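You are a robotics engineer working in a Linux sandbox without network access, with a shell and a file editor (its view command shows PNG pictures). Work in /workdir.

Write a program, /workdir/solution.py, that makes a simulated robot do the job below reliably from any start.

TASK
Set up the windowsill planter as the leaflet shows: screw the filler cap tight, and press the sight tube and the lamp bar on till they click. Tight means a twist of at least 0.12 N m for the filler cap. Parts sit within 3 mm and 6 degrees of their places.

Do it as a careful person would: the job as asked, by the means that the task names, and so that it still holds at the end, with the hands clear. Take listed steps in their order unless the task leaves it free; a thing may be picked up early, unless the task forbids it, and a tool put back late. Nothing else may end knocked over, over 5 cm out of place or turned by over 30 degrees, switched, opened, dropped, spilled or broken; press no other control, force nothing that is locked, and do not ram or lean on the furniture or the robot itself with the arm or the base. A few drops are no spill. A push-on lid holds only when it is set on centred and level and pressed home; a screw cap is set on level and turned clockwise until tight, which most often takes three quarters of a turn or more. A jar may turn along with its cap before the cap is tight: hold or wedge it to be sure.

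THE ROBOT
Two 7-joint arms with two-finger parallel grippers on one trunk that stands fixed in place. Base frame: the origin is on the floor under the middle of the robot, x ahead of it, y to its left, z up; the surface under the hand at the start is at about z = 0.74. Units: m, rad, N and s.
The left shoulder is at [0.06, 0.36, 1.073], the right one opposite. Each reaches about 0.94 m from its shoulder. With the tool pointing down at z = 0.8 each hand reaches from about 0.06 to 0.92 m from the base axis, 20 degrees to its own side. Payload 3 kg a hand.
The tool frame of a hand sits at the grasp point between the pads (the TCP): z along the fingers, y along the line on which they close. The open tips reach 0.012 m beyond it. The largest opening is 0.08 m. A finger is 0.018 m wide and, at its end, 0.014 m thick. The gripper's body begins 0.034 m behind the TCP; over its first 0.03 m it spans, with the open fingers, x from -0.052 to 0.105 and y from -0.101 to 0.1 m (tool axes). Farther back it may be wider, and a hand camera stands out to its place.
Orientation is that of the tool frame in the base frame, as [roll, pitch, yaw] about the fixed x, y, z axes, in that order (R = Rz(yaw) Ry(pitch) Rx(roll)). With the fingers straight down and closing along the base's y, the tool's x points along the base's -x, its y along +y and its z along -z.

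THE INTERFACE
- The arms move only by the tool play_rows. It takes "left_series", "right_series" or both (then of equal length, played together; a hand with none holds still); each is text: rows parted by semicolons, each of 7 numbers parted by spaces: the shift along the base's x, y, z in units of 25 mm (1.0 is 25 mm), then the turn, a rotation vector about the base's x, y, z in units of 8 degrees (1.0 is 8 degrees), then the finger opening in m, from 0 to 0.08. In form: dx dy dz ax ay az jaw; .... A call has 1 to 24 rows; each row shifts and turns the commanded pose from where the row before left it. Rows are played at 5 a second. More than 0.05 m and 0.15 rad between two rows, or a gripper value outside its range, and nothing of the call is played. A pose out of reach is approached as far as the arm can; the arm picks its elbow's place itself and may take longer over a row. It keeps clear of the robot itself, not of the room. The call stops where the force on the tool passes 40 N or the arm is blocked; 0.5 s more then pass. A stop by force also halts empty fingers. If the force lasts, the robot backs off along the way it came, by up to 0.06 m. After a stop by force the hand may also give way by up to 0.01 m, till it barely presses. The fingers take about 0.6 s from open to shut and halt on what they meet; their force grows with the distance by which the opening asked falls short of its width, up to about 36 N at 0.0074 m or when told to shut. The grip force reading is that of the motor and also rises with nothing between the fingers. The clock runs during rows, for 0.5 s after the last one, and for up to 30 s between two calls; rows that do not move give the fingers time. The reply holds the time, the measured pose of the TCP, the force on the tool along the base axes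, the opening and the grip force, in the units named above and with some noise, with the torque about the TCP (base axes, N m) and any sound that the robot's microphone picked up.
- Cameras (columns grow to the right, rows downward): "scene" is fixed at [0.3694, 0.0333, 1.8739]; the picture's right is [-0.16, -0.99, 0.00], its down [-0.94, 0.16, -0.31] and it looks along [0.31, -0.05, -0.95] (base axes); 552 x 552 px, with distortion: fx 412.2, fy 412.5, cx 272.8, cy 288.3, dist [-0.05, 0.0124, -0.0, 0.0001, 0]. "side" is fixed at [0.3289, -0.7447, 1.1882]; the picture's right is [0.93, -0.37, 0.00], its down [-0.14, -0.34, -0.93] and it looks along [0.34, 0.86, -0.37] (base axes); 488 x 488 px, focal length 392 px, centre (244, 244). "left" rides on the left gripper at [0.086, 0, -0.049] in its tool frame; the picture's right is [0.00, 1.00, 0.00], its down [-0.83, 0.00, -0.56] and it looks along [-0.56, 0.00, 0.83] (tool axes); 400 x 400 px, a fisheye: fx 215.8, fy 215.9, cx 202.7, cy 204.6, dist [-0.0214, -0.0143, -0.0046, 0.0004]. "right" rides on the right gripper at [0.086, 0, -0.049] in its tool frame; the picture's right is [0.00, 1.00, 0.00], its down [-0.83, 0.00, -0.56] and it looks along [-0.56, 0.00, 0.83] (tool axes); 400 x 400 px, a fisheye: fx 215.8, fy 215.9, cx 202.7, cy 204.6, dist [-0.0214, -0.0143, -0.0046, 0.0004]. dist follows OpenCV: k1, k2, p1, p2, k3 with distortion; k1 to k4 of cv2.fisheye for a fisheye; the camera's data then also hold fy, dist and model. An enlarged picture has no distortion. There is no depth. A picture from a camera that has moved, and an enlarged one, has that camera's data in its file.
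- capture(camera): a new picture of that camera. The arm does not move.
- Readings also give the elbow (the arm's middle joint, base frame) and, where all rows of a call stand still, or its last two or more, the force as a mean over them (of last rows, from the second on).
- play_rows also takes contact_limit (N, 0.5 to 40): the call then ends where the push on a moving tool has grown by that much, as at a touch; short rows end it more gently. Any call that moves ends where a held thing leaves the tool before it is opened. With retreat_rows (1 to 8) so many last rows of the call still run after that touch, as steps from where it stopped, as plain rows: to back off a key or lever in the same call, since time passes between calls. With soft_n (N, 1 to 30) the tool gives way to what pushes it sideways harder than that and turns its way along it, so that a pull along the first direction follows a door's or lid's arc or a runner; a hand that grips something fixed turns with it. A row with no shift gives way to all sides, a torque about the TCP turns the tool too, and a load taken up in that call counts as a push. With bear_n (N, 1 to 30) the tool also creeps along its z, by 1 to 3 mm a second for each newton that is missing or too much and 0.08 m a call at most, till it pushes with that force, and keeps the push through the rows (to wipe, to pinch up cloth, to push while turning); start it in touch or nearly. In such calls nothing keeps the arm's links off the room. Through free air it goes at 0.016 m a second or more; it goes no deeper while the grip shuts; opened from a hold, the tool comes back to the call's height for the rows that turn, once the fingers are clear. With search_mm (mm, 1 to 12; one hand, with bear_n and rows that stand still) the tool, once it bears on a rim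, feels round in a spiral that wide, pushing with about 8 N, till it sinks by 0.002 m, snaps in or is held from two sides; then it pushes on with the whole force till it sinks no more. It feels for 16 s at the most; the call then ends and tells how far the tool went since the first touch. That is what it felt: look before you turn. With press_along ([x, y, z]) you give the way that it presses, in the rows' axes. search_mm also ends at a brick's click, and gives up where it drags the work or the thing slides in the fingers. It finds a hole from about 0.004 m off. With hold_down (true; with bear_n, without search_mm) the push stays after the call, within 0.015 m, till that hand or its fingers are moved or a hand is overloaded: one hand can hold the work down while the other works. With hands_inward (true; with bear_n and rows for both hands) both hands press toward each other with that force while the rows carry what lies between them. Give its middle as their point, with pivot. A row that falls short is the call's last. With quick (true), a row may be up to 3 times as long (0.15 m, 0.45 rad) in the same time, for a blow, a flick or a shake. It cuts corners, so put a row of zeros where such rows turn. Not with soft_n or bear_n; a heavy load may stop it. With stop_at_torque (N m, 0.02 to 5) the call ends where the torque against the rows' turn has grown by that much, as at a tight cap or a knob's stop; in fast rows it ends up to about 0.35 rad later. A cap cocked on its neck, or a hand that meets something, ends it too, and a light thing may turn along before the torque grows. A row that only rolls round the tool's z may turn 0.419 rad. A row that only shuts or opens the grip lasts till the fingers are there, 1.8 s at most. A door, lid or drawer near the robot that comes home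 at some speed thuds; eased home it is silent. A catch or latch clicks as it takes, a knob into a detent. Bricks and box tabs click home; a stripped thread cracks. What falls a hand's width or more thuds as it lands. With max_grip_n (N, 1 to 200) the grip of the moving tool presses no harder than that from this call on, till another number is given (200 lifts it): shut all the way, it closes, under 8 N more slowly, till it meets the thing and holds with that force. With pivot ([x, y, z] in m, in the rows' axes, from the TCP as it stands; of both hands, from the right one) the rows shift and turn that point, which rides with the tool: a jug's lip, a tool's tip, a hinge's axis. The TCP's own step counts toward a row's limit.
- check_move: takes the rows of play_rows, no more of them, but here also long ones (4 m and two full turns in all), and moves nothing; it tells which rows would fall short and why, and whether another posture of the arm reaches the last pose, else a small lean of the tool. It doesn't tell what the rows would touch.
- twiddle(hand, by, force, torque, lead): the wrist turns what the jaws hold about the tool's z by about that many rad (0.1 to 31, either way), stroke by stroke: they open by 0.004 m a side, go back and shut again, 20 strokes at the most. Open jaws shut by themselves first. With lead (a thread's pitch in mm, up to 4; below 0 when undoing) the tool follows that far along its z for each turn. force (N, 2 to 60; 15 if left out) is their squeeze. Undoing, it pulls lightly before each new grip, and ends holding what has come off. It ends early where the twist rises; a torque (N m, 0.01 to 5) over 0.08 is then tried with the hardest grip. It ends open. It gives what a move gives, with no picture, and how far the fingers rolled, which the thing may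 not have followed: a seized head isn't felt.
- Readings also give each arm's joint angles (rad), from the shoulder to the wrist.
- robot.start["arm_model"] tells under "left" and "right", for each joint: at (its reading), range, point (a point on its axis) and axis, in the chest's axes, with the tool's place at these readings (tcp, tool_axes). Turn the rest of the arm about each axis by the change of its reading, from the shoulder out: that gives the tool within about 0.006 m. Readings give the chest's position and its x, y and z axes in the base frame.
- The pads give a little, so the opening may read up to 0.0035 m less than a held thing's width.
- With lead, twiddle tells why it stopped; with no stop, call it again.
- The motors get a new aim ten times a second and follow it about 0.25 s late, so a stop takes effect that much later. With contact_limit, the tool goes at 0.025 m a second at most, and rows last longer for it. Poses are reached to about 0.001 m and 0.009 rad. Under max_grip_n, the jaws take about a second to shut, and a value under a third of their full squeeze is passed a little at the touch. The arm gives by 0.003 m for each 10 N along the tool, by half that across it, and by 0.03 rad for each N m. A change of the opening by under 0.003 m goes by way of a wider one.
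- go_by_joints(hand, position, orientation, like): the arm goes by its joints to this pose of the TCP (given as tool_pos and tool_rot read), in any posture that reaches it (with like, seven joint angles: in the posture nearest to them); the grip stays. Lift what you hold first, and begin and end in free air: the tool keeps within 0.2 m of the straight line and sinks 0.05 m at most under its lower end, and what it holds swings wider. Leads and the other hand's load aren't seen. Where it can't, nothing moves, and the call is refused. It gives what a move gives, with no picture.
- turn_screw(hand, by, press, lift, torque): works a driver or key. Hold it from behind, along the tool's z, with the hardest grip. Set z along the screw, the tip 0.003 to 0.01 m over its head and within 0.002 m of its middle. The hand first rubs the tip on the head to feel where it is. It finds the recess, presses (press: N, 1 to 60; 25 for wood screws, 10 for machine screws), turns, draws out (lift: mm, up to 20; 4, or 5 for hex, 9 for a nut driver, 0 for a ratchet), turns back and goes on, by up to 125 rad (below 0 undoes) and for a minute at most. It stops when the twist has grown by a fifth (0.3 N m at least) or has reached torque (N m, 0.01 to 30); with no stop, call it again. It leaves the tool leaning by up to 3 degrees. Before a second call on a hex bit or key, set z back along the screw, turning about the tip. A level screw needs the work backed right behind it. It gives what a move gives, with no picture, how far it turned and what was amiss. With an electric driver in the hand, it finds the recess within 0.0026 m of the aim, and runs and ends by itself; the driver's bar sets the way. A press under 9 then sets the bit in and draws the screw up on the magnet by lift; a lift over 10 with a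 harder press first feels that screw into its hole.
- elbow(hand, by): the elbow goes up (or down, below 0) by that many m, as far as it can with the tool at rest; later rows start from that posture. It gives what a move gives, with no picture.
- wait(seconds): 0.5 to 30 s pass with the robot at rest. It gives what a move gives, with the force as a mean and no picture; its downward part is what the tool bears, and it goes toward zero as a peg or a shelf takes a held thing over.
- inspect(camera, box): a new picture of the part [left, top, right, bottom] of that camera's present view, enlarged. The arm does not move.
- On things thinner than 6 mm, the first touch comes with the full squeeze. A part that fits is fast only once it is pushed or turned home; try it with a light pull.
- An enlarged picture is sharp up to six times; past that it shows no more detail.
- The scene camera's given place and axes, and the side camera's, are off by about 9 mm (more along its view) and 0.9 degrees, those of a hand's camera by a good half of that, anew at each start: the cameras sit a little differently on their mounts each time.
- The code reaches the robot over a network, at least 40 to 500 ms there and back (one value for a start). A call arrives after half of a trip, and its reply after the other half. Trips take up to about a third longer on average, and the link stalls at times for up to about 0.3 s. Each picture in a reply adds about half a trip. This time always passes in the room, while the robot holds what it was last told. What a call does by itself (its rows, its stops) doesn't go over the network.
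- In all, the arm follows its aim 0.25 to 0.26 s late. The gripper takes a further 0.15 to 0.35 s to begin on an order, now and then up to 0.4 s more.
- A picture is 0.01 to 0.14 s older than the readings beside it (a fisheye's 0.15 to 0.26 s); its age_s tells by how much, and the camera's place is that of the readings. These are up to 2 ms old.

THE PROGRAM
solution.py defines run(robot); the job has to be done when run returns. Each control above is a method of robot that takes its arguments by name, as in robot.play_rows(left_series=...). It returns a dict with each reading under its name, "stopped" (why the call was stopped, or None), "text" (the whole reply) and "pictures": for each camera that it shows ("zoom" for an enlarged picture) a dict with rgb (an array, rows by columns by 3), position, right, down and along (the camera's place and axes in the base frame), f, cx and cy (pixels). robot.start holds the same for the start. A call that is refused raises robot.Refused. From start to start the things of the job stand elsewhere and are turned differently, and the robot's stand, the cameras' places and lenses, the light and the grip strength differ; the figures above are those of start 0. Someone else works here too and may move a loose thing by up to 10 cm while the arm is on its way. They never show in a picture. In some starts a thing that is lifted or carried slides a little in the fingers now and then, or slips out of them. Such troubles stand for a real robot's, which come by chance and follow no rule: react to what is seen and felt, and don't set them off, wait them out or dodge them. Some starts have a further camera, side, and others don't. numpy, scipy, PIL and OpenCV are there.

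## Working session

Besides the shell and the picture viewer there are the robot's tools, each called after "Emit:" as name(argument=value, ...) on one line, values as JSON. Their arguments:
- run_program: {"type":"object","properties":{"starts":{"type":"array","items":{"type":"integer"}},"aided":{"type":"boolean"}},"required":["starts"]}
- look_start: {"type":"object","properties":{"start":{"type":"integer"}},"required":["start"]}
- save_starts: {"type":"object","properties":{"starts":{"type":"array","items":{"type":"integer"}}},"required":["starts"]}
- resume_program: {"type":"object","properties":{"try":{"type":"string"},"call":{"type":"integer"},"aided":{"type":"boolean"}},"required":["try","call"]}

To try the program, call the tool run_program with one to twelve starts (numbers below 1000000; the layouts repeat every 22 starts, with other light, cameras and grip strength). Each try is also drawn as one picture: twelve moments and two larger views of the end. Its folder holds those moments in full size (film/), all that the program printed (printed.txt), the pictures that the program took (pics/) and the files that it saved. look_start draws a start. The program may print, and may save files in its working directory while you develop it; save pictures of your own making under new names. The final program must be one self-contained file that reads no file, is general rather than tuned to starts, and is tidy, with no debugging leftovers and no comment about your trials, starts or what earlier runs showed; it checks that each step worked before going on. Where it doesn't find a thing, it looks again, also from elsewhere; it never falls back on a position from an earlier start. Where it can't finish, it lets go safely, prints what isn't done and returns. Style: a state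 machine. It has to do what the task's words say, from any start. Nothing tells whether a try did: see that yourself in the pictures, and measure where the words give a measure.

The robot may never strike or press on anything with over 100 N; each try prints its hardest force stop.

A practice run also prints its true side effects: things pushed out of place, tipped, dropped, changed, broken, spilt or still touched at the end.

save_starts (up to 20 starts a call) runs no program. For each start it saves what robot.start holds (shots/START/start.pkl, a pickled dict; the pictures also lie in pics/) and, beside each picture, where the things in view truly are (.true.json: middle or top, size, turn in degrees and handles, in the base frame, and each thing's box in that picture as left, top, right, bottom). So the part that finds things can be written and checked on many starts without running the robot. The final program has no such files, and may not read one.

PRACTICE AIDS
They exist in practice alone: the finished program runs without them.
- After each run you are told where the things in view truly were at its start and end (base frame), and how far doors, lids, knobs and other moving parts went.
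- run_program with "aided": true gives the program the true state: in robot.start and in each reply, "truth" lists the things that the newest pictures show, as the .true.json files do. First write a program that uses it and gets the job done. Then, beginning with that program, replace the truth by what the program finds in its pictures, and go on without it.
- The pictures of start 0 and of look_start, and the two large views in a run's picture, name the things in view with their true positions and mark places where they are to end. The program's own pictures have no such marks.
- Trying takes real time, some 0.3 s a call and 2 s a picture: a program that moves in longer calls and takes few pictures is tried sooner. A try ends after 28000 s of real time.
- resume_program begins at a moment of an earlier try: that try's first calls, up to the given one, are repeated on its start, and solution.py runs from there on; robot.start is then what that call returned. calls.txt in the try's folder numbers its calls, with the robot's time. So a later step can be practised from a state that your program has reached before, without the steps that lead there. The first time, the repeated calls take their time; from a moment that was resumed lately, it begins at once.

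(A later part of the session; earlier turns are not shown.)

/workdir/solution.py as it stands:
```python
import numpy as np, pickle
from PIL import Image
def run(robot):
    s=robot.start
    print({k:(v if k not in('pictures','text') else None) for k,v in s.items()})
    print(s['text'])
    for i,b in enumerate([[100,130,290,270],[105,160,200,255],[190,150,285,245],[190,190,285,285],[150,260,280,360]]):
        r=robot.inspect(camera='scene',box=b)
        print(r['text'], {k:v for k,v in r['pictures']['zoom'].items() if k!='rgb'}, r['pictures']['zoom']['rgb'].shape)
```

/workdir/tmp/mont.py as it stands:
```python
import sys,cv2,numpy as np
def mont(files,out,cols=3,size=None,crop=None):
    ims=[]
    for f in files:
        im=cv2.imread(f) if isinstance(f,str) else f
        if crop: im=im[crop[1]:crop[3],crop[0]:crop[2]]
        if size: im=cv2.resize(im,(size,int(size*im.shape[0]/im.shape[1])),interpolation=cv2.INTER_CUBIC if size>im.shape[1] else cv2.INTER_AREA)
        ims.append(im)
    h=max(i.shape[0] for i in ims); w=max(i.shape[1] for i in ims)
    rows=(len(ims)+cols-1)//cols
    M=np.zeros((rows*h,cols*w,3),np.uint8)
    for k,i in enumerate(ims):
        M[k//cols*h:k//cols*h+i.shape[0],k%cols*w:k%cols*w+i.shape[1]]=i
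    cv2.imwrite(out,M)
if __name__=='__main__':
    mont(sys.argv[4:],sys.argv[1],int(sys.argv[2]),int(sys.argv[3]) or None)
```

View /workdir/tmp/m1.png

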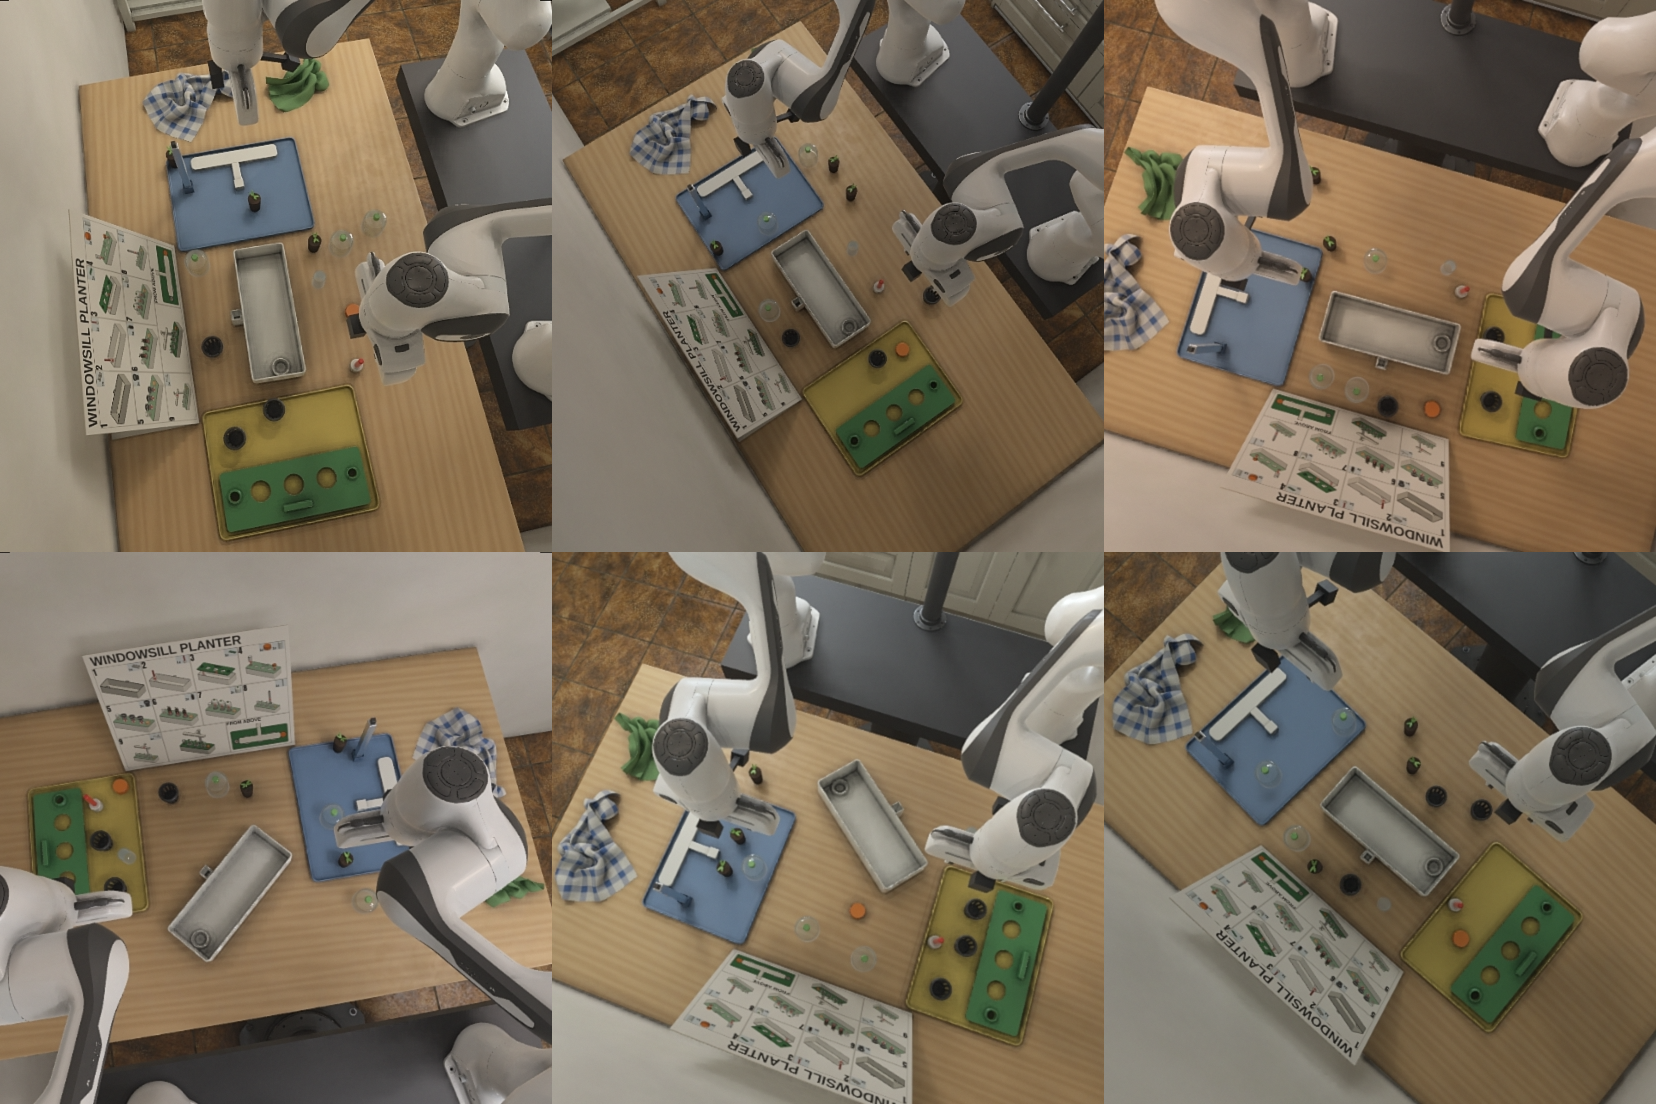

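```bash
cd /workdir; cat > tmp/tab.py <<'E'
import json,glob,pickle,numpy as np,collections
def truth(s):
    T={}
    for f in glob.glob(f'shots/{s}/pics/*.true.json'):
        for t in json.load(open(f))['things']:
            T[(t['name'],tuple(t['centre']))]=t
    return list(T.values())
if __name__=='__main__':
  for s in range(22):
    T=truth(s); d=collections.defaultdict(list)
    for t in T: d[t['name']].append(t)
    st=pickle.load(open(f'shots/{s}/start.pkl','rb'))
    print(s,len(T),'L',st['left_tool_pos'],'R',st['right_tool_pos'],'chest',st['chest position'], 'cam',np.round(st['pictures']['scene']['position'],2),st['pictures']['scene']['f'], list(st['pictures']))
    print('   ',' | '.join(f"{n.split()[-1]} "+' '.join(f"({t['centre'][0]:.2f},{t['centre'][1]:.2f}"+(f",{t['yaw']:.0f}" if n in('planter tank','planter deck','lamp post','lamp bar') else '')+(f",z{t['foot_top_z'][0]}" if n in ('planter tank','planter deck') else '')+(f" TILT{t['tilt']}" if t['tilt'] else '')+")" for t in d[n]) for n in sorted(d)))
  S=collections.defaultdict(set)
  for s in range(22):
    for t in truth(s): S[t['name']].add(tuple(t['size']))
  print(S)
E
python tmp/tab.py
```

```text
0 16 L [0.5802, 0.3474, 1.003] R [0.6207, -0.2011, 1.0533] chest [-0.0001, 0.0, 1.073] cam [0.37 0.03 1.87] 412.2 ['scene', 'right', 'left', 'side']
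    cap (0.85,0.28) | bar (0.71,-0.25,0) | post (0.84,-0.22,-90) | float (0.51,0.27) | pot (0.50,0.05) (0.60,0.27) (0.85,0.44) | deck (0.72,0.55,0,z0.744) | tank (0.72,0.14,-94,z0.74) | seedling (0.59,0.04) (0.84,0.08) (0.49,-0.20) | dome (0.62,-0.10) (0.73,-0.11) (0.94,-0.18) | tube (0.72,0.45)
1 16 L [0.4845, 0.2611, 1.008] R [0.6326, -0.2148, 1.0705] chest [0.0001, 0.0002, 1.0731] cam [0.68 0.41 1.85] 492.0 ['scene', 'right', 'left', 'side']
    cap (0.46,0.17) | bar (0.66,-0.25,0) | post (0.79,-0.22,-90) | float (0.48,0.29) | pot (0.68,0.35) (0.77,0.39) (0.79,0.19) | deck (0.67,0.51,0,z0.744) | tank (0.66,0.14,-92,z0.74) | seedling (0.52,-0.01) (0.63,-0.14) (0.81,-0.30) | dome (0.36,-0.03) (0.79,-0.01) (0.45,0.00) | tube (0.52,0.08)
2 16 L [0.4776, 0.2214, 1.0737] R [0.6057, -0.2144, 1.03] chest [0.0002, 0.0, 1.0731] cam [0.82 0.35 2.2 ] 551.6 ['scene', 'right', 'left', 'side']
    cap (0.56,0.34) | bar (0.66,-0.30,0) | post (0.79,-0.27,-90) | float (0.51,0.17) | pot (0.41,0.26) (0.63,0.32) (0.78,0.15) | deck (0.67,0.46,0,z0.744) | tank (0.66,0.09,-90,z0.74) | seedling (0.42,-0.09) (0.42,-0.19) (0.81,-0.16) | dome (0.46,-0.25) (0.66,-0.15) (0.79,0.06) | tube (0.51,0.04)
3 16 L [0.6402, 0.2743, 1.0419] R [0.6018, -0.2383, 1.0111] chest [-0.0001, -0.0001, 1.073] cam [ 0.67 -0.    1.89] 490.1 ['scene', 'right', 'left', 'side']
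    cap (0.79,0.19) | bar (0.66,-0.35,0) | post (0.79,-0.32,-90) | float (0.51,0.18) | pot (0.59,0.28) (0.81,0.09) (0.73,0.31) | deck (0.65,0.44,3,z0.744) | tank (0.66,0.05,-89,z0.74) | seedling (0.57,-0.18) (0.34,-0.22) (0.49,-0.14) | dome (0.79,0.01) (0.49,-0.03) (0.78,-0.07) | tube (0.46,0.14)
4 16 L [0.467, 0.364, 1.0818] R [0.5152, -0.1607, 1.1004] chest [0.0, -0.0, 1.073] cam [0.37 0.07 1.88] 491.9 ['scene', 'right', 'left', 'side']
    cap (0.80,0.36) | bar (0.66,-0.25,0) | post (0.79,-0.22,-90) | float (0.77,0.42) | pot (0.56,0.39) (0.67,0.41) (0.76,0.24) | deck (0.67,0.51,0,z0.744) | tank (0.51,0.14,-48,z0.74) | seedling (0.82,-0.18) (0.54,-0.14) (0.74,0.06) | dome (0.44,-0.16) (0.77,0.13) (0.64,-0.13) | tube (0.63,0.36)
5 16 L [0.5645, 0.2321, 1.0219] R [0.6243, -0.2154, 1.031] chest [-0.0001, 0.0, 1.0729] cam [0.81 0.05 1.85] 475.7 ['scene', 'right', 'left', 'side']
    cap (0.67,0.06) | bar (0.65,-0.34,-1) | post (0.78,-0.32,-91) | float (0.68,0.25) | pot (0.58,0.31) (0.67,0.31) (0.78,0.28) | deck (0.67,0.41,0,z0.744) | tank (0.46,0.04,50,z0.74) | seedling (0.44,-0.27) (0.60,-0.26) (0.68,-0.26) | dome (0.75,-0.03) (0.66,-0.19) (0.77,0.11) | tube (0.42,0.26)
6 16 L [0.5413, 0.2221, 1.0185] R [0.6187, -0.206, 1.0889] chest [0.0, 0.0, 1.073] cam [0.83 0.14 1.87] 507.4 ['scene', 'right', 'left', 'side']
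    cap (0.77,0.35) | bar (0.68,-0.32,-4) | post (0.81,-0.30,-94) | float (0.72,0.30) | pot (0.53,0.21) (0.57,0.11) (0.84,0.10) | deck (0.72,0.46,0,z0.744) | tank (0.71,0.09,-90,z0.74) | seedling (0.55,0.03) (0.48,-0.03) (0.86,0.01) | dome (0.84,-0.06) (0.57,-0.15) (0.77,-0.20) | tube (0.82,0.18)
7 16 L [0.5596, 0.3435, 1.0356] R [0.5188, -0.1249, 1.0633] chest [-0.0, 0.0001, 1.0729] cam [ 0.4  -0.1   1.84] 438.4 ['scene', 'right', 'left', 'side']
    cap (0.77,0.19) | bar (0.66,-0.30,0) | post (0.79,-0.27,-90) | float (0.64,0.36) | pot (0.54,0.36) (0.73,0.30) (0.81,0.30) | deck (0.67,0.46,0,z0.744) | tank (0.51,0.08,125,z0.74) | seedling (0.79,-0.05) (0.61,-0.39) (0.73,-0.17) | dome (0.59,-0.15) (0.79,0.09) (0.70,0.16) | tube (0.47,0.28)
8 16 L [0.4945, 0.3202, 1.0837] R [0.5088, -0.1964, 1.0359] chest [-0.0001, 0.0002, 1.073] cam [0.4  0.01 1.85] 484.4 ['scene', 'right', 'left', 'side']
    cap (0.47,0.29) | bar (0.66,-0.25,0) | post (0.79,-0.22,-90) | float (0.67,0.44) | pot (0.79,0.27) (0.49,0.15) (0.59,0.38) | deck (0.66,0.53,1,z0.744) | tank (0.66,0.14,-90,z0.74) | seedling (0.42,-0.01) (0.53,0.02) (0.85,-0.20) | dome (0.80,0.05) (0.39,-0.15) (0.80,-0.10) | tube (0.80,0.12)
9 16 L [0.5903, 0.3699, 1.0654] R [0.5921, -0.2684, 1.0264] chest [-0.0001, 0.0, 1.0729] cam [0.37 0.35 1.83] 454.2 ['scene', 'right', 'left', 'side']
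    cap (0.53,0.24) | bar (0.66,-0.30,0) | post (0.79,-0.27,-90) | float (0.42,0.29) | pot (0.54,0.35) (0.46,0.16) (0.79,0.18) | deck (0.64,0.51,0,z0.744) | tank (0.66,0.11,-90,z0.74) | seedling (0.41,-0.06) (0.53,0.14) (0.91,-0.17) | dome (0.55,-0.17) (0.66,-0.15) (0.78,-0.18) | tube (0.50,-0.00)
10 16 L [0.5151, 0.2636, 1.0517] R [0.565, -0.323, 1.0095] chest [0.0001, -0.0001, 1.0731] cam [ 0.33 -0.03  1.87] 510.7 ['scene', 'right', 'left', 'side']
    cap (0.55,0.31) | bar (0.66,-0.35,0) | post (0.79,-0.32,-90) | float (0.46,0.22) | pot (0.48,0.14) (0.78,0.12) (0.78,0.26) | deck (0.67,0.41,0,z0.744) | tank (0.66,0.04,-90,z0.74) | seedling (0.52,-0.09) (0.81,-0.23) (0.77,-0.01) | dome (0.42,-0.03) (0.44,-0.26) (0.79,-0.11) | tube (0.49,0.06)
11 16 L [0.4837, 0.2926, 1.0758] R [0.564, -0.2196, 1.0216] chest [-0.0, -0.0001, 1.0732] cam [0.42 0.15 1.9 ] 587.3 ['scene', 'right', 'left', 'side']
    cap (0.91,0.33) | bar (0.71,-0.30,0) | post (0.84,-0.27,-90) | float (0.81,0.20) | pot (0.44,0.30) (0.56,0.22) (0.77,0.33) | deck (0.72,0.46,0,z0.744) | tank (0.71,0.09,-90,z0.74) | seedling (0.55,-0.07) (0.85,0.10) (0.57,-0.31) | dome (0.81,-0.16) (0.72,-0.19) (0.82,-0.05) | tube (0.57,0.10)
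12 16 L [0.5999, 0.1299, 1.0278] R [0.5224, -0.2502, 1.0462] chest [-0.0, 0.0001, 1.0732] cam [ 0.76 -0.29  1.84] 537.5 ['scene', 'right', 'left', 'side']
    cap (0.48,0.19) | bar (0.71,-0.40,0) | post (0.84,-0.37,-90) | float (0.57,0.02) | pot (0.51,0.04) (0.84,0.08) (0.69,0.24) | deck (0.72,0.36,0,z0.744) | tank (0.71,-0.01,-90,z0.74) | seedling (0.49,-0.29) (0.44,-0.37) (0.66,-0.31) | dome (0.57,-0.16) (0.54,-0.07) (0.83,-0.14) | tube (0.60,0.13)
13 16 L [0.5407, 0.2454, 1.0453] R [0.5211, -0.2326, 1.0363] chest [0.0, 0.0001, 1.073] cam [ 0.37 -0.02  1.88] 450.2 ['scene', 'right', 'left', 'side']
    cap (0.80,0.12) | bar (0.66,-0.35,0) | post (0.79,-0.32,-90) | float (0.52,0.07) | pot (0.48,0.17) (0.56,0.28) (0.74,0.31) | deck (0.67,0.41,0,z0.744) | tank (0.66,0.04,-90,z0.74) | seedling (0.52,-0.22) (0.67,-0.18) (0.59,-0.19) | dome (0.43,-0.23) (0.53,-0.10) (0.79,-0.20) | tube (0.78,0.03)
14 16 L [0.6565, 0.2042, 1.0444] R [0.6383, -0.2274, 1.0261] chest [-0.0, 0.0002, 1.0731] cam [0.26 0.05 2.18] 703.6 ['scene', 'right', 'left', 'side']
    cap (0.86,0.18) | bar (0.76,-0.35,0) | post (0.89,-0.32,-90) | float (0.56,-0.00) | pot (0.64,0.03) (0.57,0.18) (0.69,0.27) | deck (0.76,0.42,0,z0.744) | tank (0.76,0.04,-90,z0.74) | seedling (0.64,-0.03) (0.58,-0.09) (0.65,-0.10) | dome (0.88,-0.03) (0.50,-0.17) (0.77,-0.23) | tube (0.48,0.20)
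15 16 L [0.526, 0.2913, 1.0742] R [0.4829, -0.2348, 1.0763] chest [0.0, 0.0, 1.0731] cam [0.52 0.22 1.85] 507.9 ['scene', 'right', 'left', 'side']
    cap (0.69,0.15) | bar (0.66,-0.35,0) | post (0.79,-0.32,-90) | float (0.52,0.15) | pot (0.63,0.27) (0.76,0.16) (0.71,0.29) | deck (0.67,0.41,0,z0.744) | tank (0.65,0.03,-7,z0.74) | seedling (0.38,-0.29) (0.89,-0.34) (0.69,-0.25) | dome (0.46,-0.15) (0.88,-0.23) (0.71,-0.19) | tube (0.43,0.23)
16 16 L [0.6507, 0.255, 1.0781] R [0.5974, -0.2798, 1.0377] chest [0.0, -0.0002, 1.0732] cam [0.75 0.07 1.88] 436.0 ['scene', 'right', 'left', 'side']
    cap (0.49,0.09) | bar (0.66,-0.35,0) | post (0.79,-0.32,-90) | float (0.58,0.52) | pot (0.56,0.30) (0.66,0.29) (0.92,0.30) | deck (0.66,0.39,-1,z0.744) | tank (0.66,0.04,-90,z0.74) | seedling (0.41,-0.24) (0.38,-0.15) (0.79,-0.05) | dome (0.79,-0.22) (0.47,-0.02) (0.64,-0.22) | tube (0.79,0.05)
17 16 L [0.5898, 0.1829, 1.0548] R [0.6411, -0.2636, 1.0267] chest [-0.0001, 0.0001, 1.073] cam [ 0.26 -0.36  2.13] 673.3 ['scene', 'right', 'left', 'side']
    cap (0.83,0.07) | bar (0.71,-0.35,0) | post (0.84,-0.32,-90) | float (0.86,0.29) | pot (0.49,0.10) (0.57,0.14) (0.81,0.31) | deck (0.72,0.41,0,z0.744) | tank (0.71,0.05,-87,z0.74) | seedling (0.57,-0.36) (0.50,-0.28) (0.85,0.14) | dome (0.60,-0.23) (0.51,-0.05) (0.93,-0.27) | tube (0.69,0.32)
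18 16 L [0.6456, 0.2321, 1.0694] R [0.6412, -0.2184, 1.0402] chest [-0.0, 0.0, 1.0728] cam [0.4  0.11 1.86] 538.4 ['scene', 'right', 'left', 'side']
    cap (0.54,0.31) | bar (0.66,-0.30,0) | post (0.79,-0.27,-90) | float (0.88,0.35) | pot (0.52,0.13) (0.45,0.19) (0.79,0.21) | deck (0.64,0.47,-1,z0.744) | tank (0.66,0.09,-90,z0.74) | seedling (0.46,-0.08) (0.78,0.05) (0.52,-0.31) | dome (0.47,0.04) (0.41,-0.22) (0.89,-0.19) | tube (0.51,0.37)
19 16 L [0.5644, 0.37, 1.0593] R [0.6211, -0.1473, 1.0731] chest [-0.0, -0.0, 1.073] cam [ 0.24 -0.27  2.14] 578.5 ['scene', 'right', 'left', 'side']
    cap (0.47,0.30) | bar (0.66,-0.20,0) | post (0.79,-0.17,-90) | float (0.53,0.23) | pot (0.37,0.40) (0.78,0.29) (0.78,0.45) | deck (0.67,0.56,0,z0.744) | tank (0.66,0.18,-90,z0.74) | seedling (0.39,-0.08) (0.41,0.00) (0.54,0.04) | dome (0.49,0.12) (0.64,-0.06) (0.89,-0.11) | tube (0.58,0.42)
20 16 L [0.5239, 0.2792, 1.0867] R [0.6355, -0.1744, 1.0286] chest [0.0001, -0.0002, 1.0729] cam [0.73 0.13 1.95] 490.3 ['scene', 'right', 'left', 'side']
    cap (0.83,0.39) | bar (0.71,-0.25,0) | post (0.84,-0.22,-90) | float (0.54,0.19) | pot (0.51,0.30) (0.59,0.28) (0.84,0.21) | deck (0.71,0.52,0,z0.744) | tank (0.71,0.14,-90,z0.74) | seedling (0.47,-0.04) (0.84,0.09) (0.83,-0.16) | dome (0.58,0.03) (0.93,-0.26) (0.75,-0.13) | tube (0.83,0.28)
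21 16 L [0.535, 0.1602, 1.0962] R [0.566, -0.2167, 1.0804] chest [0.0001, -0.0001, 1.0731] cam [0.79 0.36 1.84] 478.4 ['scene', 'right', 'left', 'side']
    cap (0.59,0.21) | bar (0.66,-0.35,0) | post (0.79,-0.32,-90) | float (0.51,0.10) | pot (0.64,0.11) (0.67,0.34) (0.46,0.21) | deck (0.65,0.46,-3,z0.744) | tank (0.64,-0.03,-3,z0.74) | seedling (0.52,-0.31) (0.45,-0.03) (0.66,-0.14) | dome (0.55,-0.20) (0.40,-0.19) (0.89,-0.28) | tube (0.72,0.10)
defaultdict(<class 'set'>, {'planter tank': {(0.3, 0.141, 0.061)}, 'level float': {(0.028, 0.028, 0.08)}, 'planter deck': {(0.3, 0.116, 0.024)}, 'net pot': {(0.047, 0.047, 0.042)}, 'seedling': {(0.031, 0.031, 0.068)}, 'seedling dome': {(0.055, 0.055, 0.064)}, 'lamp post': {(0.016, 0.016, 0.203)}, 'sight tube': {(0.03, 0.03, 0.05)}, 'filler cap': {(0.036, 0.036, 0.016)}, 'lamp bar': {(0.22, 0.109, 0.018)}})
```

Emit:
look_start(start=5)

```text
time_s: 0.0
left_tool_pos: [0.5645, 0.2321, 1.0219]
left_tool_rot: [3.142, 0.0, 3.141]
left_ft_force: [0.0, 0.5, -0.2]
left_moment: [0.0, 0.01, -0.01]
left_grip_width: 0.0799
left_finger_force: 0.1
left_joint angles: [0.157, -0.024, 0.093, 2.232, 0.003, 0.934, 0.246]
left_elbow: [0.1299, 0.3423, 1.3885]
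right_tool_pos: [0.6243, -0.2154, 1.031]
right_tool_rot: [-3.142, 0.0, 3.141]
right_ft_force: [-0.5, -0.1, 0.4]
right_moment: [0.0, 0.0, -0.02]
right_grip_width: 0.0801
right_finger_force: 0.0
right_joint angles: [0.176, 0.141, 0.079, 1.997, -0.014, 1.004, 0.26]
right_elbow: [0.1849, -0.3303, 1.3714]
chest position: [-0.0001, 0.0, 1.0729]
chest axes: [[1.0, 0.0004, 0.0], [-0.0004, 1.0, 0.0], [0.0, 0.0, 1.0]]
pictures: runs/004_start5/pics/000_scene.png, runs/004_start5/pics/000_right.png, runs/004_start5/pics/000_left.png, runs/004_start5/pics/000_side.png
```

```bash
cd /workdir; python tmp/mont.py tmp/m2.png 4 420 shots/{7,9,11,12,14,15,16,17,18,19,20,21}/pics/000_scene.png; ls . pics
```

```text
.:
pics
runs
shots
solution.py
start0
tmp

pics:
```

View /workdir/tmp/m2.png

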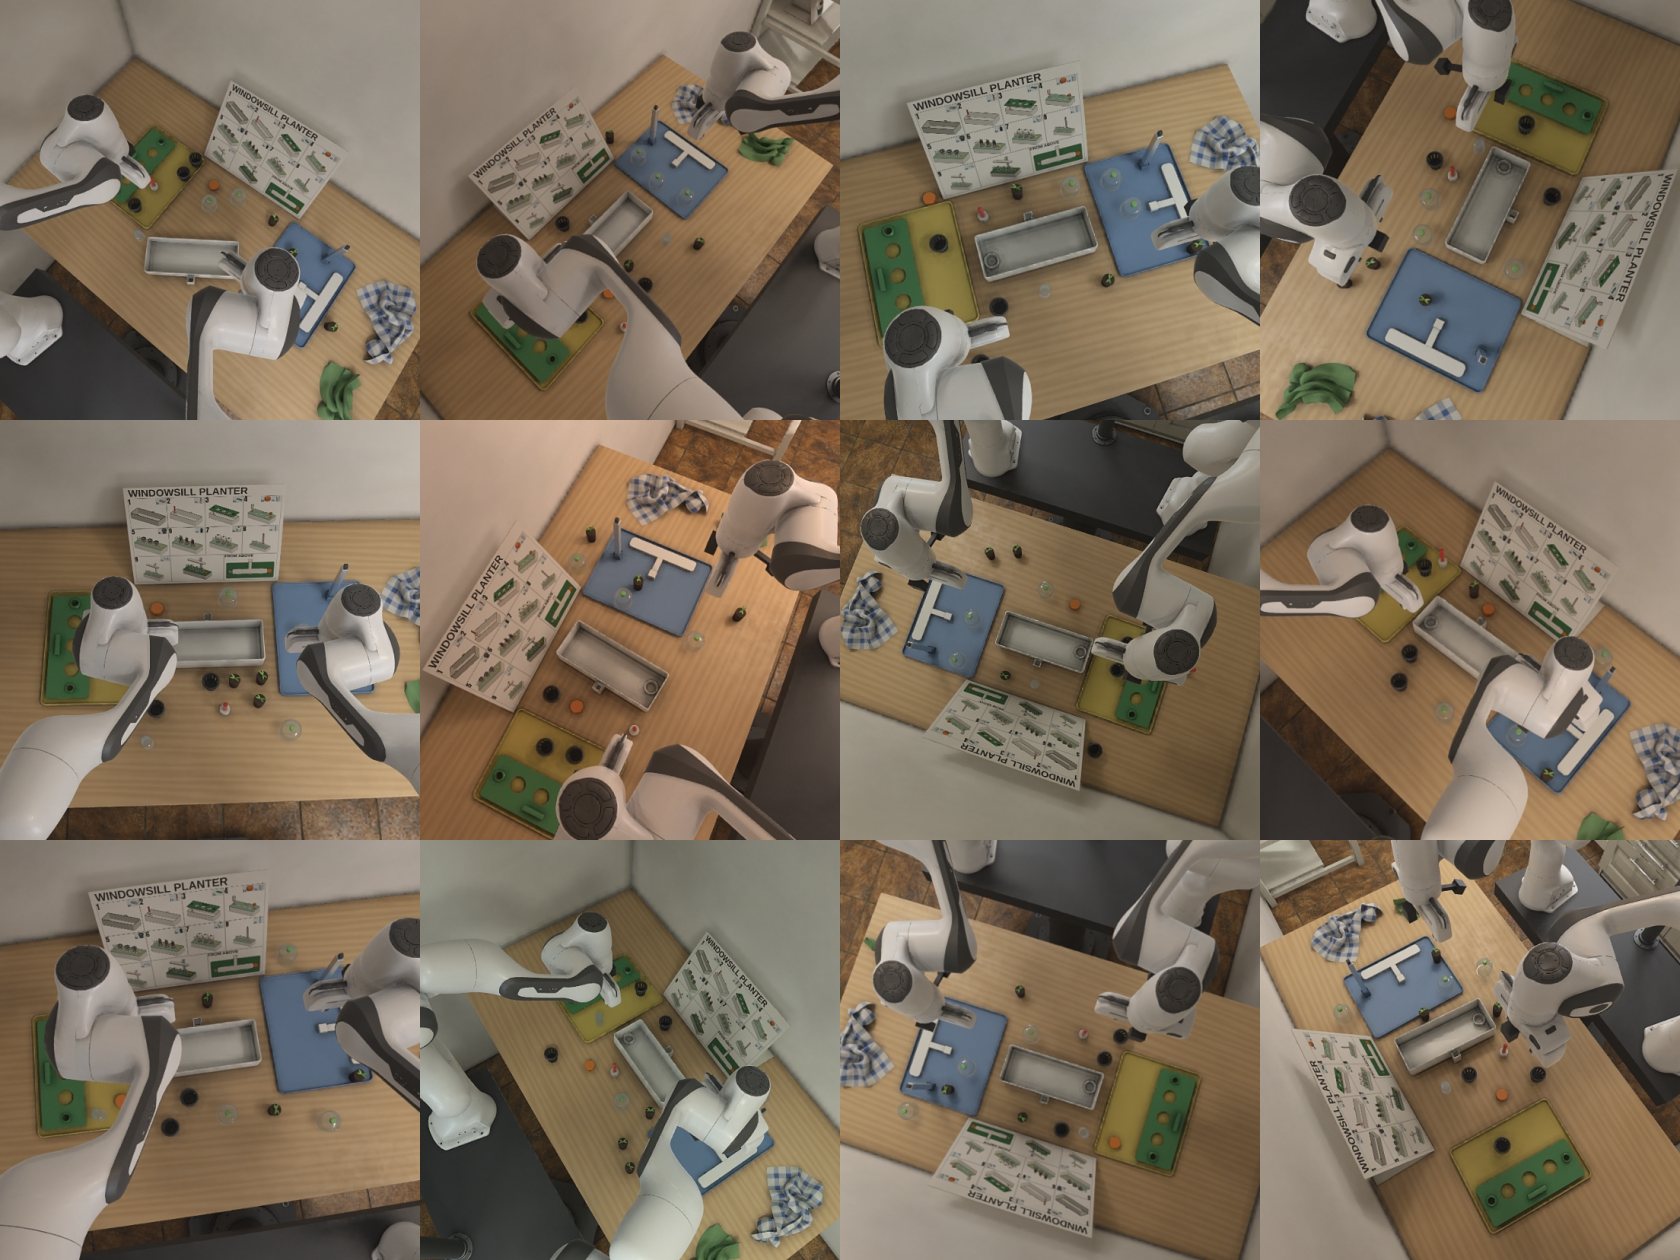

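View /workdir/runs/004_start5/pics/000_scene.png

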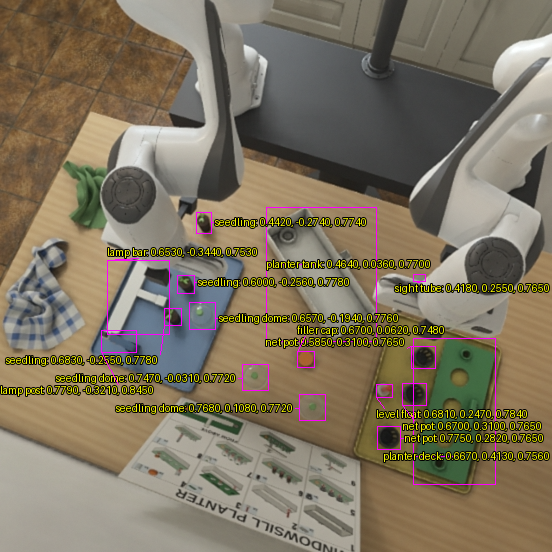

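```bash
cd /workdir; mkdir -p dev; cat > dev/base0.py <<'E'
import numpy as np, cv2, json, time
from scipy.spatial.transform import Rotation as Rot
DOWN=np.diag([-1.,1.,-1.])
def Rz(a): return Rot.from_euler('z',a).as_matrix()
def Ry(a): return Rot.from_euler('y',a).as_matrix()
def down(yaw=0,pitch=0): return Rz(yaw)@Ry(pitch)@DOWN
class Bot:
    def __init__(s,robot):
        s.r=robot; s.last=robot.start; s.jaw={h:min(.08,robot.start[h+'_grip_width']) for h in('left','right')}
        s.truth=robot.start.get('truth')
    def pose(s,h): return np.array(s.last[h+'_tool_pos']),Rot.from_euler('xyz',s.last[h+'_tool_rot']).as_matrix()
    def rows(s,h,p,R=None,jaw=None,step=.04,turn=.13,hold=0):
        p0,R0=s.pose(h); R=R0 if R is None else R
        if jaw is not None: s.jaw[h]=jaw
        d=np.array(p)-p0; w=Rot.from_matrix(R@R0.T).as_rotvec()
        n=max(1,int(np.ceil(max(np.linalg.norm(d)/step,np.linalg.norm(w)/turn))))
        return [list(d/n/.025)+list(w/n/np.radians(8))+[s.jaw[h]]]*n+[[0]*6+[s.jaw[h]]]*hold
    def play(s,h,rows,**k):
        for i in range(0,len(rows),24):
            t0=time.time()
            s.last=s.r.play_rows(**{h+'_series':';'.join(' '.join('%.5f'%v for v in r) for r in rows[i:i+24])},**k)
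            L=s.last
            print('  t=%.1f'%L['time_s'],h,L[h+'_tool_pos'],L[h+'_tool_rot'],'F',L[h+'_ft_force'],'M',L[h+'_moment'],'w',L[h+'_grip_width'],L[h+'_finger_force'],L['stopped'],list(L.get('pictures',{})),'rt %.1f'%(time.time()-t0))
            if L['stopped']: print(L['text']); break
        return s.last
    def move(s,h,p,R=None,jaw=None,step=.04,turn=.13,hold=0,**k):
        return s.play(h,s.rows(h,p,R,jaw,step,turn,hold),**k)
    def zoom(s,h,P,half,pic=None):
        p,R=s.pose(h); c=p+R@np.array([.086,0,-.049])
        A=R@np.array([[0,1,0],[-.827,0,-.562],[-.562,0,.827]]).T
        v=A.T@(np.array(P)-c); th=np.arctan2(np.hypot(v[0],v[1]),v[2]); u=v[:2]/np.hypot(v[0],v[1])*th*215.8+[202.7,204.6]
        r=half/np.linalg.norm(v)*215.8
        t0=time.time()
        o=s.r.inspect(camera=h,box=[int(u[0]-r),int(u[1]-r),int(u[0]+r),int(u[1]+r)])
        print('  zoom',o['text'],{k:v for k,v in o['pictures']['zoom'].items() if k!='rgb'},'rt %.1f'%(time.time()-t0))
        return o['pictures']['zoom']
    def aim(s,h,P,dist,yaw=0,pitch=0):
        R=down(yaw,pitch); al=R@np.array([-.562,0,.827])
        p=np.array(P)-al*dist-R@np.array([.086,0,-.049])
        return p,R
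E
cat dev/base0.py > solution.py; cat >> solution.py <<'E'
def run(robot):
    b=Bot(robot)
    T=lambda n:[t for t in b.truth if t['name']==n]
    def view(h,P,dist,half,yaw=0,pitch=0):
        p,R=b.aim(h,P,dist,yaw,pitch)
        p0,_=b.pose(h)
        if np.linalg.norm((p-p0)[:2])>.08:
            b.move(h,[p0[0],p0[1],.97]); b.move(h,[p[0],p[1],.97],R)
        b.move(h,p,R,hold=1)
        print('target',p); b.zoom(h,P,half)
    view('left',[.46,.17,.748],.17,.035)
    print(b.last['text'])
    view('left',[.48,.29,.78],.2,.055)
    view('left',[.52,.08,.765],.18,.04)
    view('left',[.68,.35,.765],.18,.04)
    view('left',[.67,.51,.755],.3,.17,np.pi/2)
    view('left',[.55,.50,.755],.16,.04,np.pi/2)
    view('left',[.79,.50,.755],.16,.04,np.pi/2)
    view('left',[.67,.53,.755],.16,.06,np.pi/2)
    view('left',[.66,.25,.76],.25,.07)
    view('left',[.73,.14,.78],.2,.04)
    b.move('left',[.55,.35,1.0],down())
    view('right',[.52,-.01,.774],.19,.045)
    view('right',[.45,0,.772],.19,.05)
    view('right',[.66,-.25,.753],.3,.14)
    view('right',[.66,-.18,.753],.17,.04)
    view('right',[.79,-.22,.76],.3,.06)
    view('right',[.79,-.22,.93],.2,.04)
E
```

```text
(no output)
```

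Emit:
run_program(starts=[1], aided=true)

```text
start 1: the program ran to its end; ended at 68 s after 57 calls; force stops 0; side effects: none; picture: runs/005_start1/film.png
truly, at the start (base frame, m): planter tank middle [0.664, 0.136, 0.77], turned -92.0 degrees; level float middle [0.482, 0.288, 0.78], turned 41.0 degrees; planter deck middle [0.667, 0.513, 0.756], turned 0.0 degrees; net pot middle [0.679, 0.349, 0.765], turned -6.0 degrees; seedling middle [0.515, -0.008, 0.774], turned 87.0 degrees; seedling dome middle [0.362, -0.034, 0.772], turned -158.0 degrees; net pot middle [0.77, 0.391, 0.765], turned 67.0 degrees; seedling middle [0.634, -0.138, 0.778], turned 125.0 degrees; seedling dome middle [0.793, -0.014, 0.772], turned 35.0 degrees; net pot middle [0.787, 0.191, 0.761], turned 119.0 degrees; seedling middle [0.812, -0.297, 0.778], turned -77.0 degrees; seedling dome middle [0.452, 0.002, 0.772], turned 91.0 degrees; lamp post middle [0.787, -0.22, 0.845], turned -90.0 degrees; sight tube middle [0.522, 0.081, 0.765], turned 10.0 degrees; filler cap middle [0.46, 0.166, 0.748], turned -110.0 degrees; lamp bar middle [0.662, -0.246, 0.753], turned 0.0 degrees
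truly, at the end (base frame, m): planter tank middle [0.664, 0.136, 0.77], turned -92.0 degrees; level float middle [0.482, 0.288, 0.78], turned 41.0 degrees; planter deck middle [0.667, 0.513, 0.756], turned 0.0 degrees; net pot middle [0.679, 0.349, 0.765], turned -6.0 degrees; seedling middle [0.515, -0.008, 0.774], turned 87.0 degrees; seedling dome middle [0.362, -0.034, 0.772], turned -158.0 degrees; net pot middle [0.77, 0.391, 0.765], turned 67.0 degrees; seedling middle [0.634, -0.138, 0.778], turned 125.0 degrees; seedling dome middle [0.793, -0.014, 0.772], turned 35.0 degrees; net pot middle [0.787, 0.191, 0.761], turned 119.0 degrees; seedling middle [0.812, -0.297, 0.778], turned -77.0 degrees; seedling dome middle [0.452, 0.002, 0.772], turned 91.0 degrees; lamp post middle [0.787, -0.22, 0.845], turned -90.0 degrees; sight tube middle [0.522, 0.081, 0.765], turned 10.0 degrees; filler cap middle [0.46, 0.166, 0.748], turned -110.0 degrees; lamp bar middle [0.662, -0.246, 0.753], turned 0.0 degrees
01]), 'along': array([ 0.5625,  0.0015, -0.8267]), 'f': 731.6, 'cx': 195.0, 'cy': 190.7, 'age_s': 0.238} rt 1.3
  t=56.7 right [0.427, -0.0041, 0.972] [-3.142, 0.0, -3.141] F [0.2, 0.1, -0.7] M [0.03, 0.03, 0.0] w 0.0799 0.0 None [] rt 0.9
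  t=59.0 right [0.5792, -0.2446, 0.9645] [3.14, -0.002, -3.139] F [-0.2, 0.9, 0.0] M [-0.04, -0.05, -0.01] w 0.0799 0.0 None [] rt 1.5
  t=60.0 right [0.5779, -0.2502, 0.9538] [-3.142, 0.0, -3.141] F [-0.4, 0.4, 0.3] M [0.02, -0.01, 0.03] w 0.0799 0.1 None [] rt 1.3
target [ 0.5774 -0.25    0.9521]
  zoom 1.66 times; it has an f, cx and cy of its own {'position': array([ 0.4913, -0.2497,  1.0027]), 'right': array([-1.6e-03,  1.0e+00,  7.0e-04]), 'down': array([0.8268, 0.001 , 0.5624]), 'along': array([ 0.5624,  0.0015, -0.8268]), 'f': 358.4, 'cx': 200.3, 'cy': 203.6, 'age_s': 0.254} rt 1.0
  t=61.1 right [0.5768, -0.251, 0.9696] [-3.142, 0.0, -3.141] F [0.1, -0.5, -0.4] M [-0.01, 0.02, -0.04] w 0.0799 0.0 None [] rt 0.7
  t=62.3 right [0.6495, -0.1792, 0.9719] [-3.14, -0.004, 3.142] F [-1.1, 0.8, 0.7] M [0.0, 0.0, 0.01] w 0.0799 0.0 None [] rt 0.9
  t=64.0 right [0.6497, -0.1824, 0.8449] [3.141, 0.0, 3.142] F [-0.4, -0.4, -0.9] M [-0.01, -0.03, -0.01] w 0.0799 0.1 None [] rt 1.0
target [ 0.65046 -0.18     0.84459]
  zoom 3.80 times; it has an f, cx and cy of its own {'position': array([ 0.5627, -0.1818,  0.8935]), 'right': array([-0.0014,  1.    ,  0.0011]), 'down': array([8.268e-01, 5.000e-04, 5.625e-01]), 'along': array([ 0.5625,  0.0017, -0.8268]), 'f': 819.5, 'cx': 188.3, 'cy': 200.0, 'age_s': 0.227} rt 1.2
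  t=65.9 right [0.7058, -0.2172, 0.9593] [3.141, 0.0, 3.142] F [0.7, 0.5, 0.5] M [0.01, -0.04, -0.03] w 0.0799 0.0 None [] rt 2.7
target [ 0.7074 -0.22    0.9591]
  zoom 4.51 times; it has an f, cx and cy of its own {'position': array([ 0.6189, -0.2165,  1.0079]), 'right': array([-1.3e-03,  1.0e+00,  7.0e-04]), 'down': array([8.269e-01, 7.000e-04, 5.624e-01]), 'along': array([ 0.5624,  0.0013, -0.8269]), 'f': 973.7, 'cx': 212.5, 'cy': 197.6, 'age_s': 0.249} rt 1.3
  t=67.6 right [0.7663, -0.22, 1.0452] [3.141, 0.0, 3.142] F [-0.5, -0.4, 0.7] M [0.01, -0.03, 0.0] w 0.0799 0.0 None [] rt 1.2
target [ 0.7636 -0.22    1.0464]
  zoom 4.41 times; it has an f, cx and cy of its own {'position': array([ 0.6796, -0.2194,  1.094 ]), 'right': array([-1.5e-03,  1.0e+00,  4.0e-04]), 'down': array([0.8269, 0.001 , 0.5624]), 'along': array([ 0.5624,  0.0012, -0.8269]), 'f': 950.6, 'cx': 203.0, 'cy': 209.6, 'age_s': 0.237} rt 1.2
```

```bash
cd /workdir; head -c 5000 runs/005_start1/printed.txt; ls runs/005_start1/pics | grep zoom.png | tr '\n' ' '; python tmp/mont.py tmp/m1.png 4 0 runs/005_start1/pics/*zoom.png; head -8 runs/005_start1/calls.txt | cut -c1-400
```

```text
  t=0.8 left [0.482, 0.2608, 0.9698] [3.142, 0.0, 3.141] F [-0.7, -0.9, 1.1] M [0.0, 0.0, -0.01] w 0.0799 0.2 None [] rt 1.2
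  t=2.1 left [0.4526, 0.1711, 0.9691] [3.138, 0.0, 3.142] F [0.1, -0.1, 0.8] M [0.01, 0.01, -0.02] w 0.0799 0.1 None [] rt 1.3
  t=3.8 left [0.4538, 0.1688, 0.8386] [3.141, 0.0, 3.141] F [0.1, 0.1, 0.4] M [0.0, 0.0, -0.01] w 0.0799 0.0 None [] rt 1.4
target [0.45046 0.17    0.83959]
  zoom 4.29 times; it has an f, cx and cy of its own {'position': array([0.3677, 0.1689, 0.8871]), 'right': array([-1.6e-03,  1.0e+00,  4.0e-04]), 'down': array([0.8271, 0.001 , 0.5621]), 'along': array([ 0.5621,  0.0013, -0.8271]), 'f': 925.9, 'cx': 193.7, 'cy': 216.2, 'age_s': 0.21} rt 1.3
time_s: 3.8
left_tool_pos: [0.4538, 0.1688, 0.8386]
left_tool_rot: [3.141, 0.0, 3.141]
left_ft_force: [0.1, 0.1, 0.4]
left_moment: [0.0, 0.0, -0.01]
left_grip_width: 0.0799
left_finger_force: 0.0
left_joint angles: [0.202, 0.164, 0.23, 2.604, -0.099, 0.38, 0.524]
left_elbow: [0.1853, 0.3181, 1.3725]
right_tool_pos: [0.6326, -0.2148, 1.0705]
right_tool_rot: [-3.142, 0.0, -3.141]
right_ft_force: [0.1, 0.3, 0.1]
right_moment: [0.04, -0.02, 0.03]
right_grip_width: 0.0799
right_finger_force: 0.1
right_joint angles: [0.173, 0.129, 0.08, 1.906, -0.012, 1.107, 0.257]
right_elbow: [0.1782, -0.3337, 1.373]
left joints allow a turn about the tool's z of: [4.887, -1.571]
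chest position: [0.0001, 0.0002, 1.0731]
chest axes: [[1.0, -0.0001, 0.0], [0.0001, 1.0, 0.0], [0.0, 0.0, 1.0]]
  t=5.5 left [0.4488, 0.1682, 0.9732] [3.141, 0.002, 3.141] F [0.6, -0.1, -0.4] M [0.0, 0.04, -0.01] w 0.0799 0.0 None [] rt 1.2
  t=6.9 left [0.4535, 0.2926, 0.9703] [-3.138, 0.002, -3.142] F [-0.1, -0.3, 0.5] M [0.01, -0.03, 0.02] w 0.0799 0.1 None [] rt 1.8
  t=8.2 left [0.4536, 0.2919, 0.8957] [3.142, -0.007, -3.141] F [0.1, 0.3, -0.4] M [-0.01, 0.0, -0.01] w 0.0799 0.1 None [] rt 1.0
target [0.4536 0.29   0.8964]
  zoom 3.17 times; it has an f, cx and cy of its own {'position': array([0.3678, 0.2919, 0.9448]), 'right': array([-0.0016,  1.    ,  0.0011]), 'down': array([8.303e-01, 6.000e-04, 5.574e-01]), 'along': array([ 0.5574,  0.0018, -0.8303]), 'f': 684.8, 'cx': 207.7, 'cy': 196.6, 'age_s': 0.182} rt 1.3
  t=9.5 left [0.4556, 0.2889, 0.9683] [3.14, -0.005, -3.141] F [-1.1, 0.2, -0.6] M [-0.01, 0.0, 0.0] w 0.0799 0.0 None [] rt 0.9
  t=11.3 left [0.5056, 0.0762, 0.9695] [-3.14, -0.002, -3.14] F [0.7, 0.4, -0.8] M [-0.03, -0.01, 0.0] w 0.0799 0.1 None [] rt 1.3
  t=12.8 left [0.5059, 0.0809, 0.8645] [-3.136, -0.002, -3.14] F [0.1, -0.3, 0.3] M [-0.03, 0.01, 0.0] w 0.0799 0.1 None [] rt 1.7
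target [0.50484 0.08    0.86486]
  zoom 3.97 times; it has an f, cx and cy of its own {'position': array([0.4195, 0.0811, 0.913 ]), 'right': array([-0.0036,  1.    , -0.0041]), 'down': array([0.8274, 0.0053, 0.5616]), 'along': array([ 0.5616, -0.0014, -0.8274]), 'f': 857.8, 'cx': 202.8, 'cy': 204.6, 'age_s': 0.194} rt 1.4
  t=14.3 left [0.5023, 0.0789, 0.9707] [3.14, 0.007, 3.141] F [0.4, 0.2, -0.2] M [-0.01, -0.01, 0.0] w 0.0799 0.0 None [] rt 0.9
  t=16.5 left [0.6693, 0.3513, 0.9691] [-3.137, -0.003, 3.136] F [0.1, -0.1, 1.1] M [0.05, 0.02, 0.02] w 0.0799 0.1 None [] rt 1.4
  t=18.0 left [0.6654, 0.352, 0.8682] [3.136, -0.004, -3.136] F [0.2, 0.7, -0.8] M [0.01, 0.0, 0.01] w 0.0799 0.1 None [] rt 1.5
target [0.66484 0.35    0.86486]
  zoom 4.10 times; it has an f, cx and cy of its own {'position': array([0.5798, 0.3515, 0.9168]), 'right': array([-0.0073,  1.    ,  0.0065]), 'down': array([0.8289, 0.0023, 0.5593]), 'along': array([ 0.5593,  0.0095, -0.8289]), 'f': 885.0, 'cx': 216.1, 'cy': 211.1, 'age_s': 0.205} rt 1.0
  t=21.7 left [0.6656, 0.4279, 0.9533] [-3.138, 0.0, -1.571] F [0.6, 0.4, 0.2] M [0.03, -0.01, -0.01] w 0.0799 0.0 None [] rt 2.5
target [0.67   0.4274 0.9541]
  zoom 1.20 times; it has an f, cx and cy of its own {'position': array([0.6651, 0.3419, 1.0018]), 'right': array([-1.    , -0.001 , -0.0042]), 'down': array([-0.0032,  0.8259,  0.5638]), 'along': array([ 0.0028,  0.5638, -0.8259]), 'f': 259.5, 'cx': 206.9, 'cy': 201.2, 'age_s': 0.183} rt 1.7
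  t=22.9 left [0.6661, 0.4265, 0.9702] [-3.137, 0.002, -1.573] F [-1.0, 0.0, 0.6] M [0.04, 0.02, -0.03] w 0.0799 0.0 None [] rt 0.8
  t=24.4 left [0.5512, 0.4947, 0.9704] [-3.134, 0.0, -1.573] F [0.9, 0.5, 0.2] M [-0.01, 0.0, -0.06] w 0.0799 0.0 None [] rt 1.0
  t=26.0 left [0.5501, 0.5006, 0.8385] [3.135, -0.002, -1.564] F [-0.2, 0.3, -1.1] M [0.0, -0.03, -0.02] w 0.0799 0.0 None [] rt 1.1
target [0.55    0.49608 0.83832]
  zoom 3.47 times; it has an f, cx and cy of its own {'position': array([0.551 , 0.4147, 0.8873]), 'right': array([-0.9999, -0.0081,  0.0073]), 'down': array([-0.0026,  0.827 ,  0.5623]), 'along': array([-0.0106,  0.5622, -0.8269]), 'f': 747.8, 'cx': 204.4, 'cy': 221.2, 'age_s': 0.2} rt 1.1
  t=27.7 left [0.5493, 0.4995, 0.9691] [3.133, 0.0, -1.564] F [0.9, 0.4, -0.3] M [0.0, 0.0, 0.01] w 0.0799 0.1 None [] rt 1.2
  t=29.7 left [0.7917, 0.4969, 0.9717] [3.133, 0.0, -1.573] F [0.2, 0004_zoom.png 009_zoom.png 014_zoom.png 019_zoom.png 022_zoom.png 026_zoom.png 031_zoom.png 036_zoom.png 041_zoom.png 046_zoom.png 052_zoom.png 054_zoom.png 059_zoom.png 063_zoom.png 066_zoom.png 068_zoom.png 1 0.8 s play_rows
2 2.1 s play_rows
3 3.8 s play_rows
4 3.9 s inspect
5 5.5 s play_rows
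6 6.9 s play_rows
7 8.2 s play_rows
8 8.4 s inspect
```

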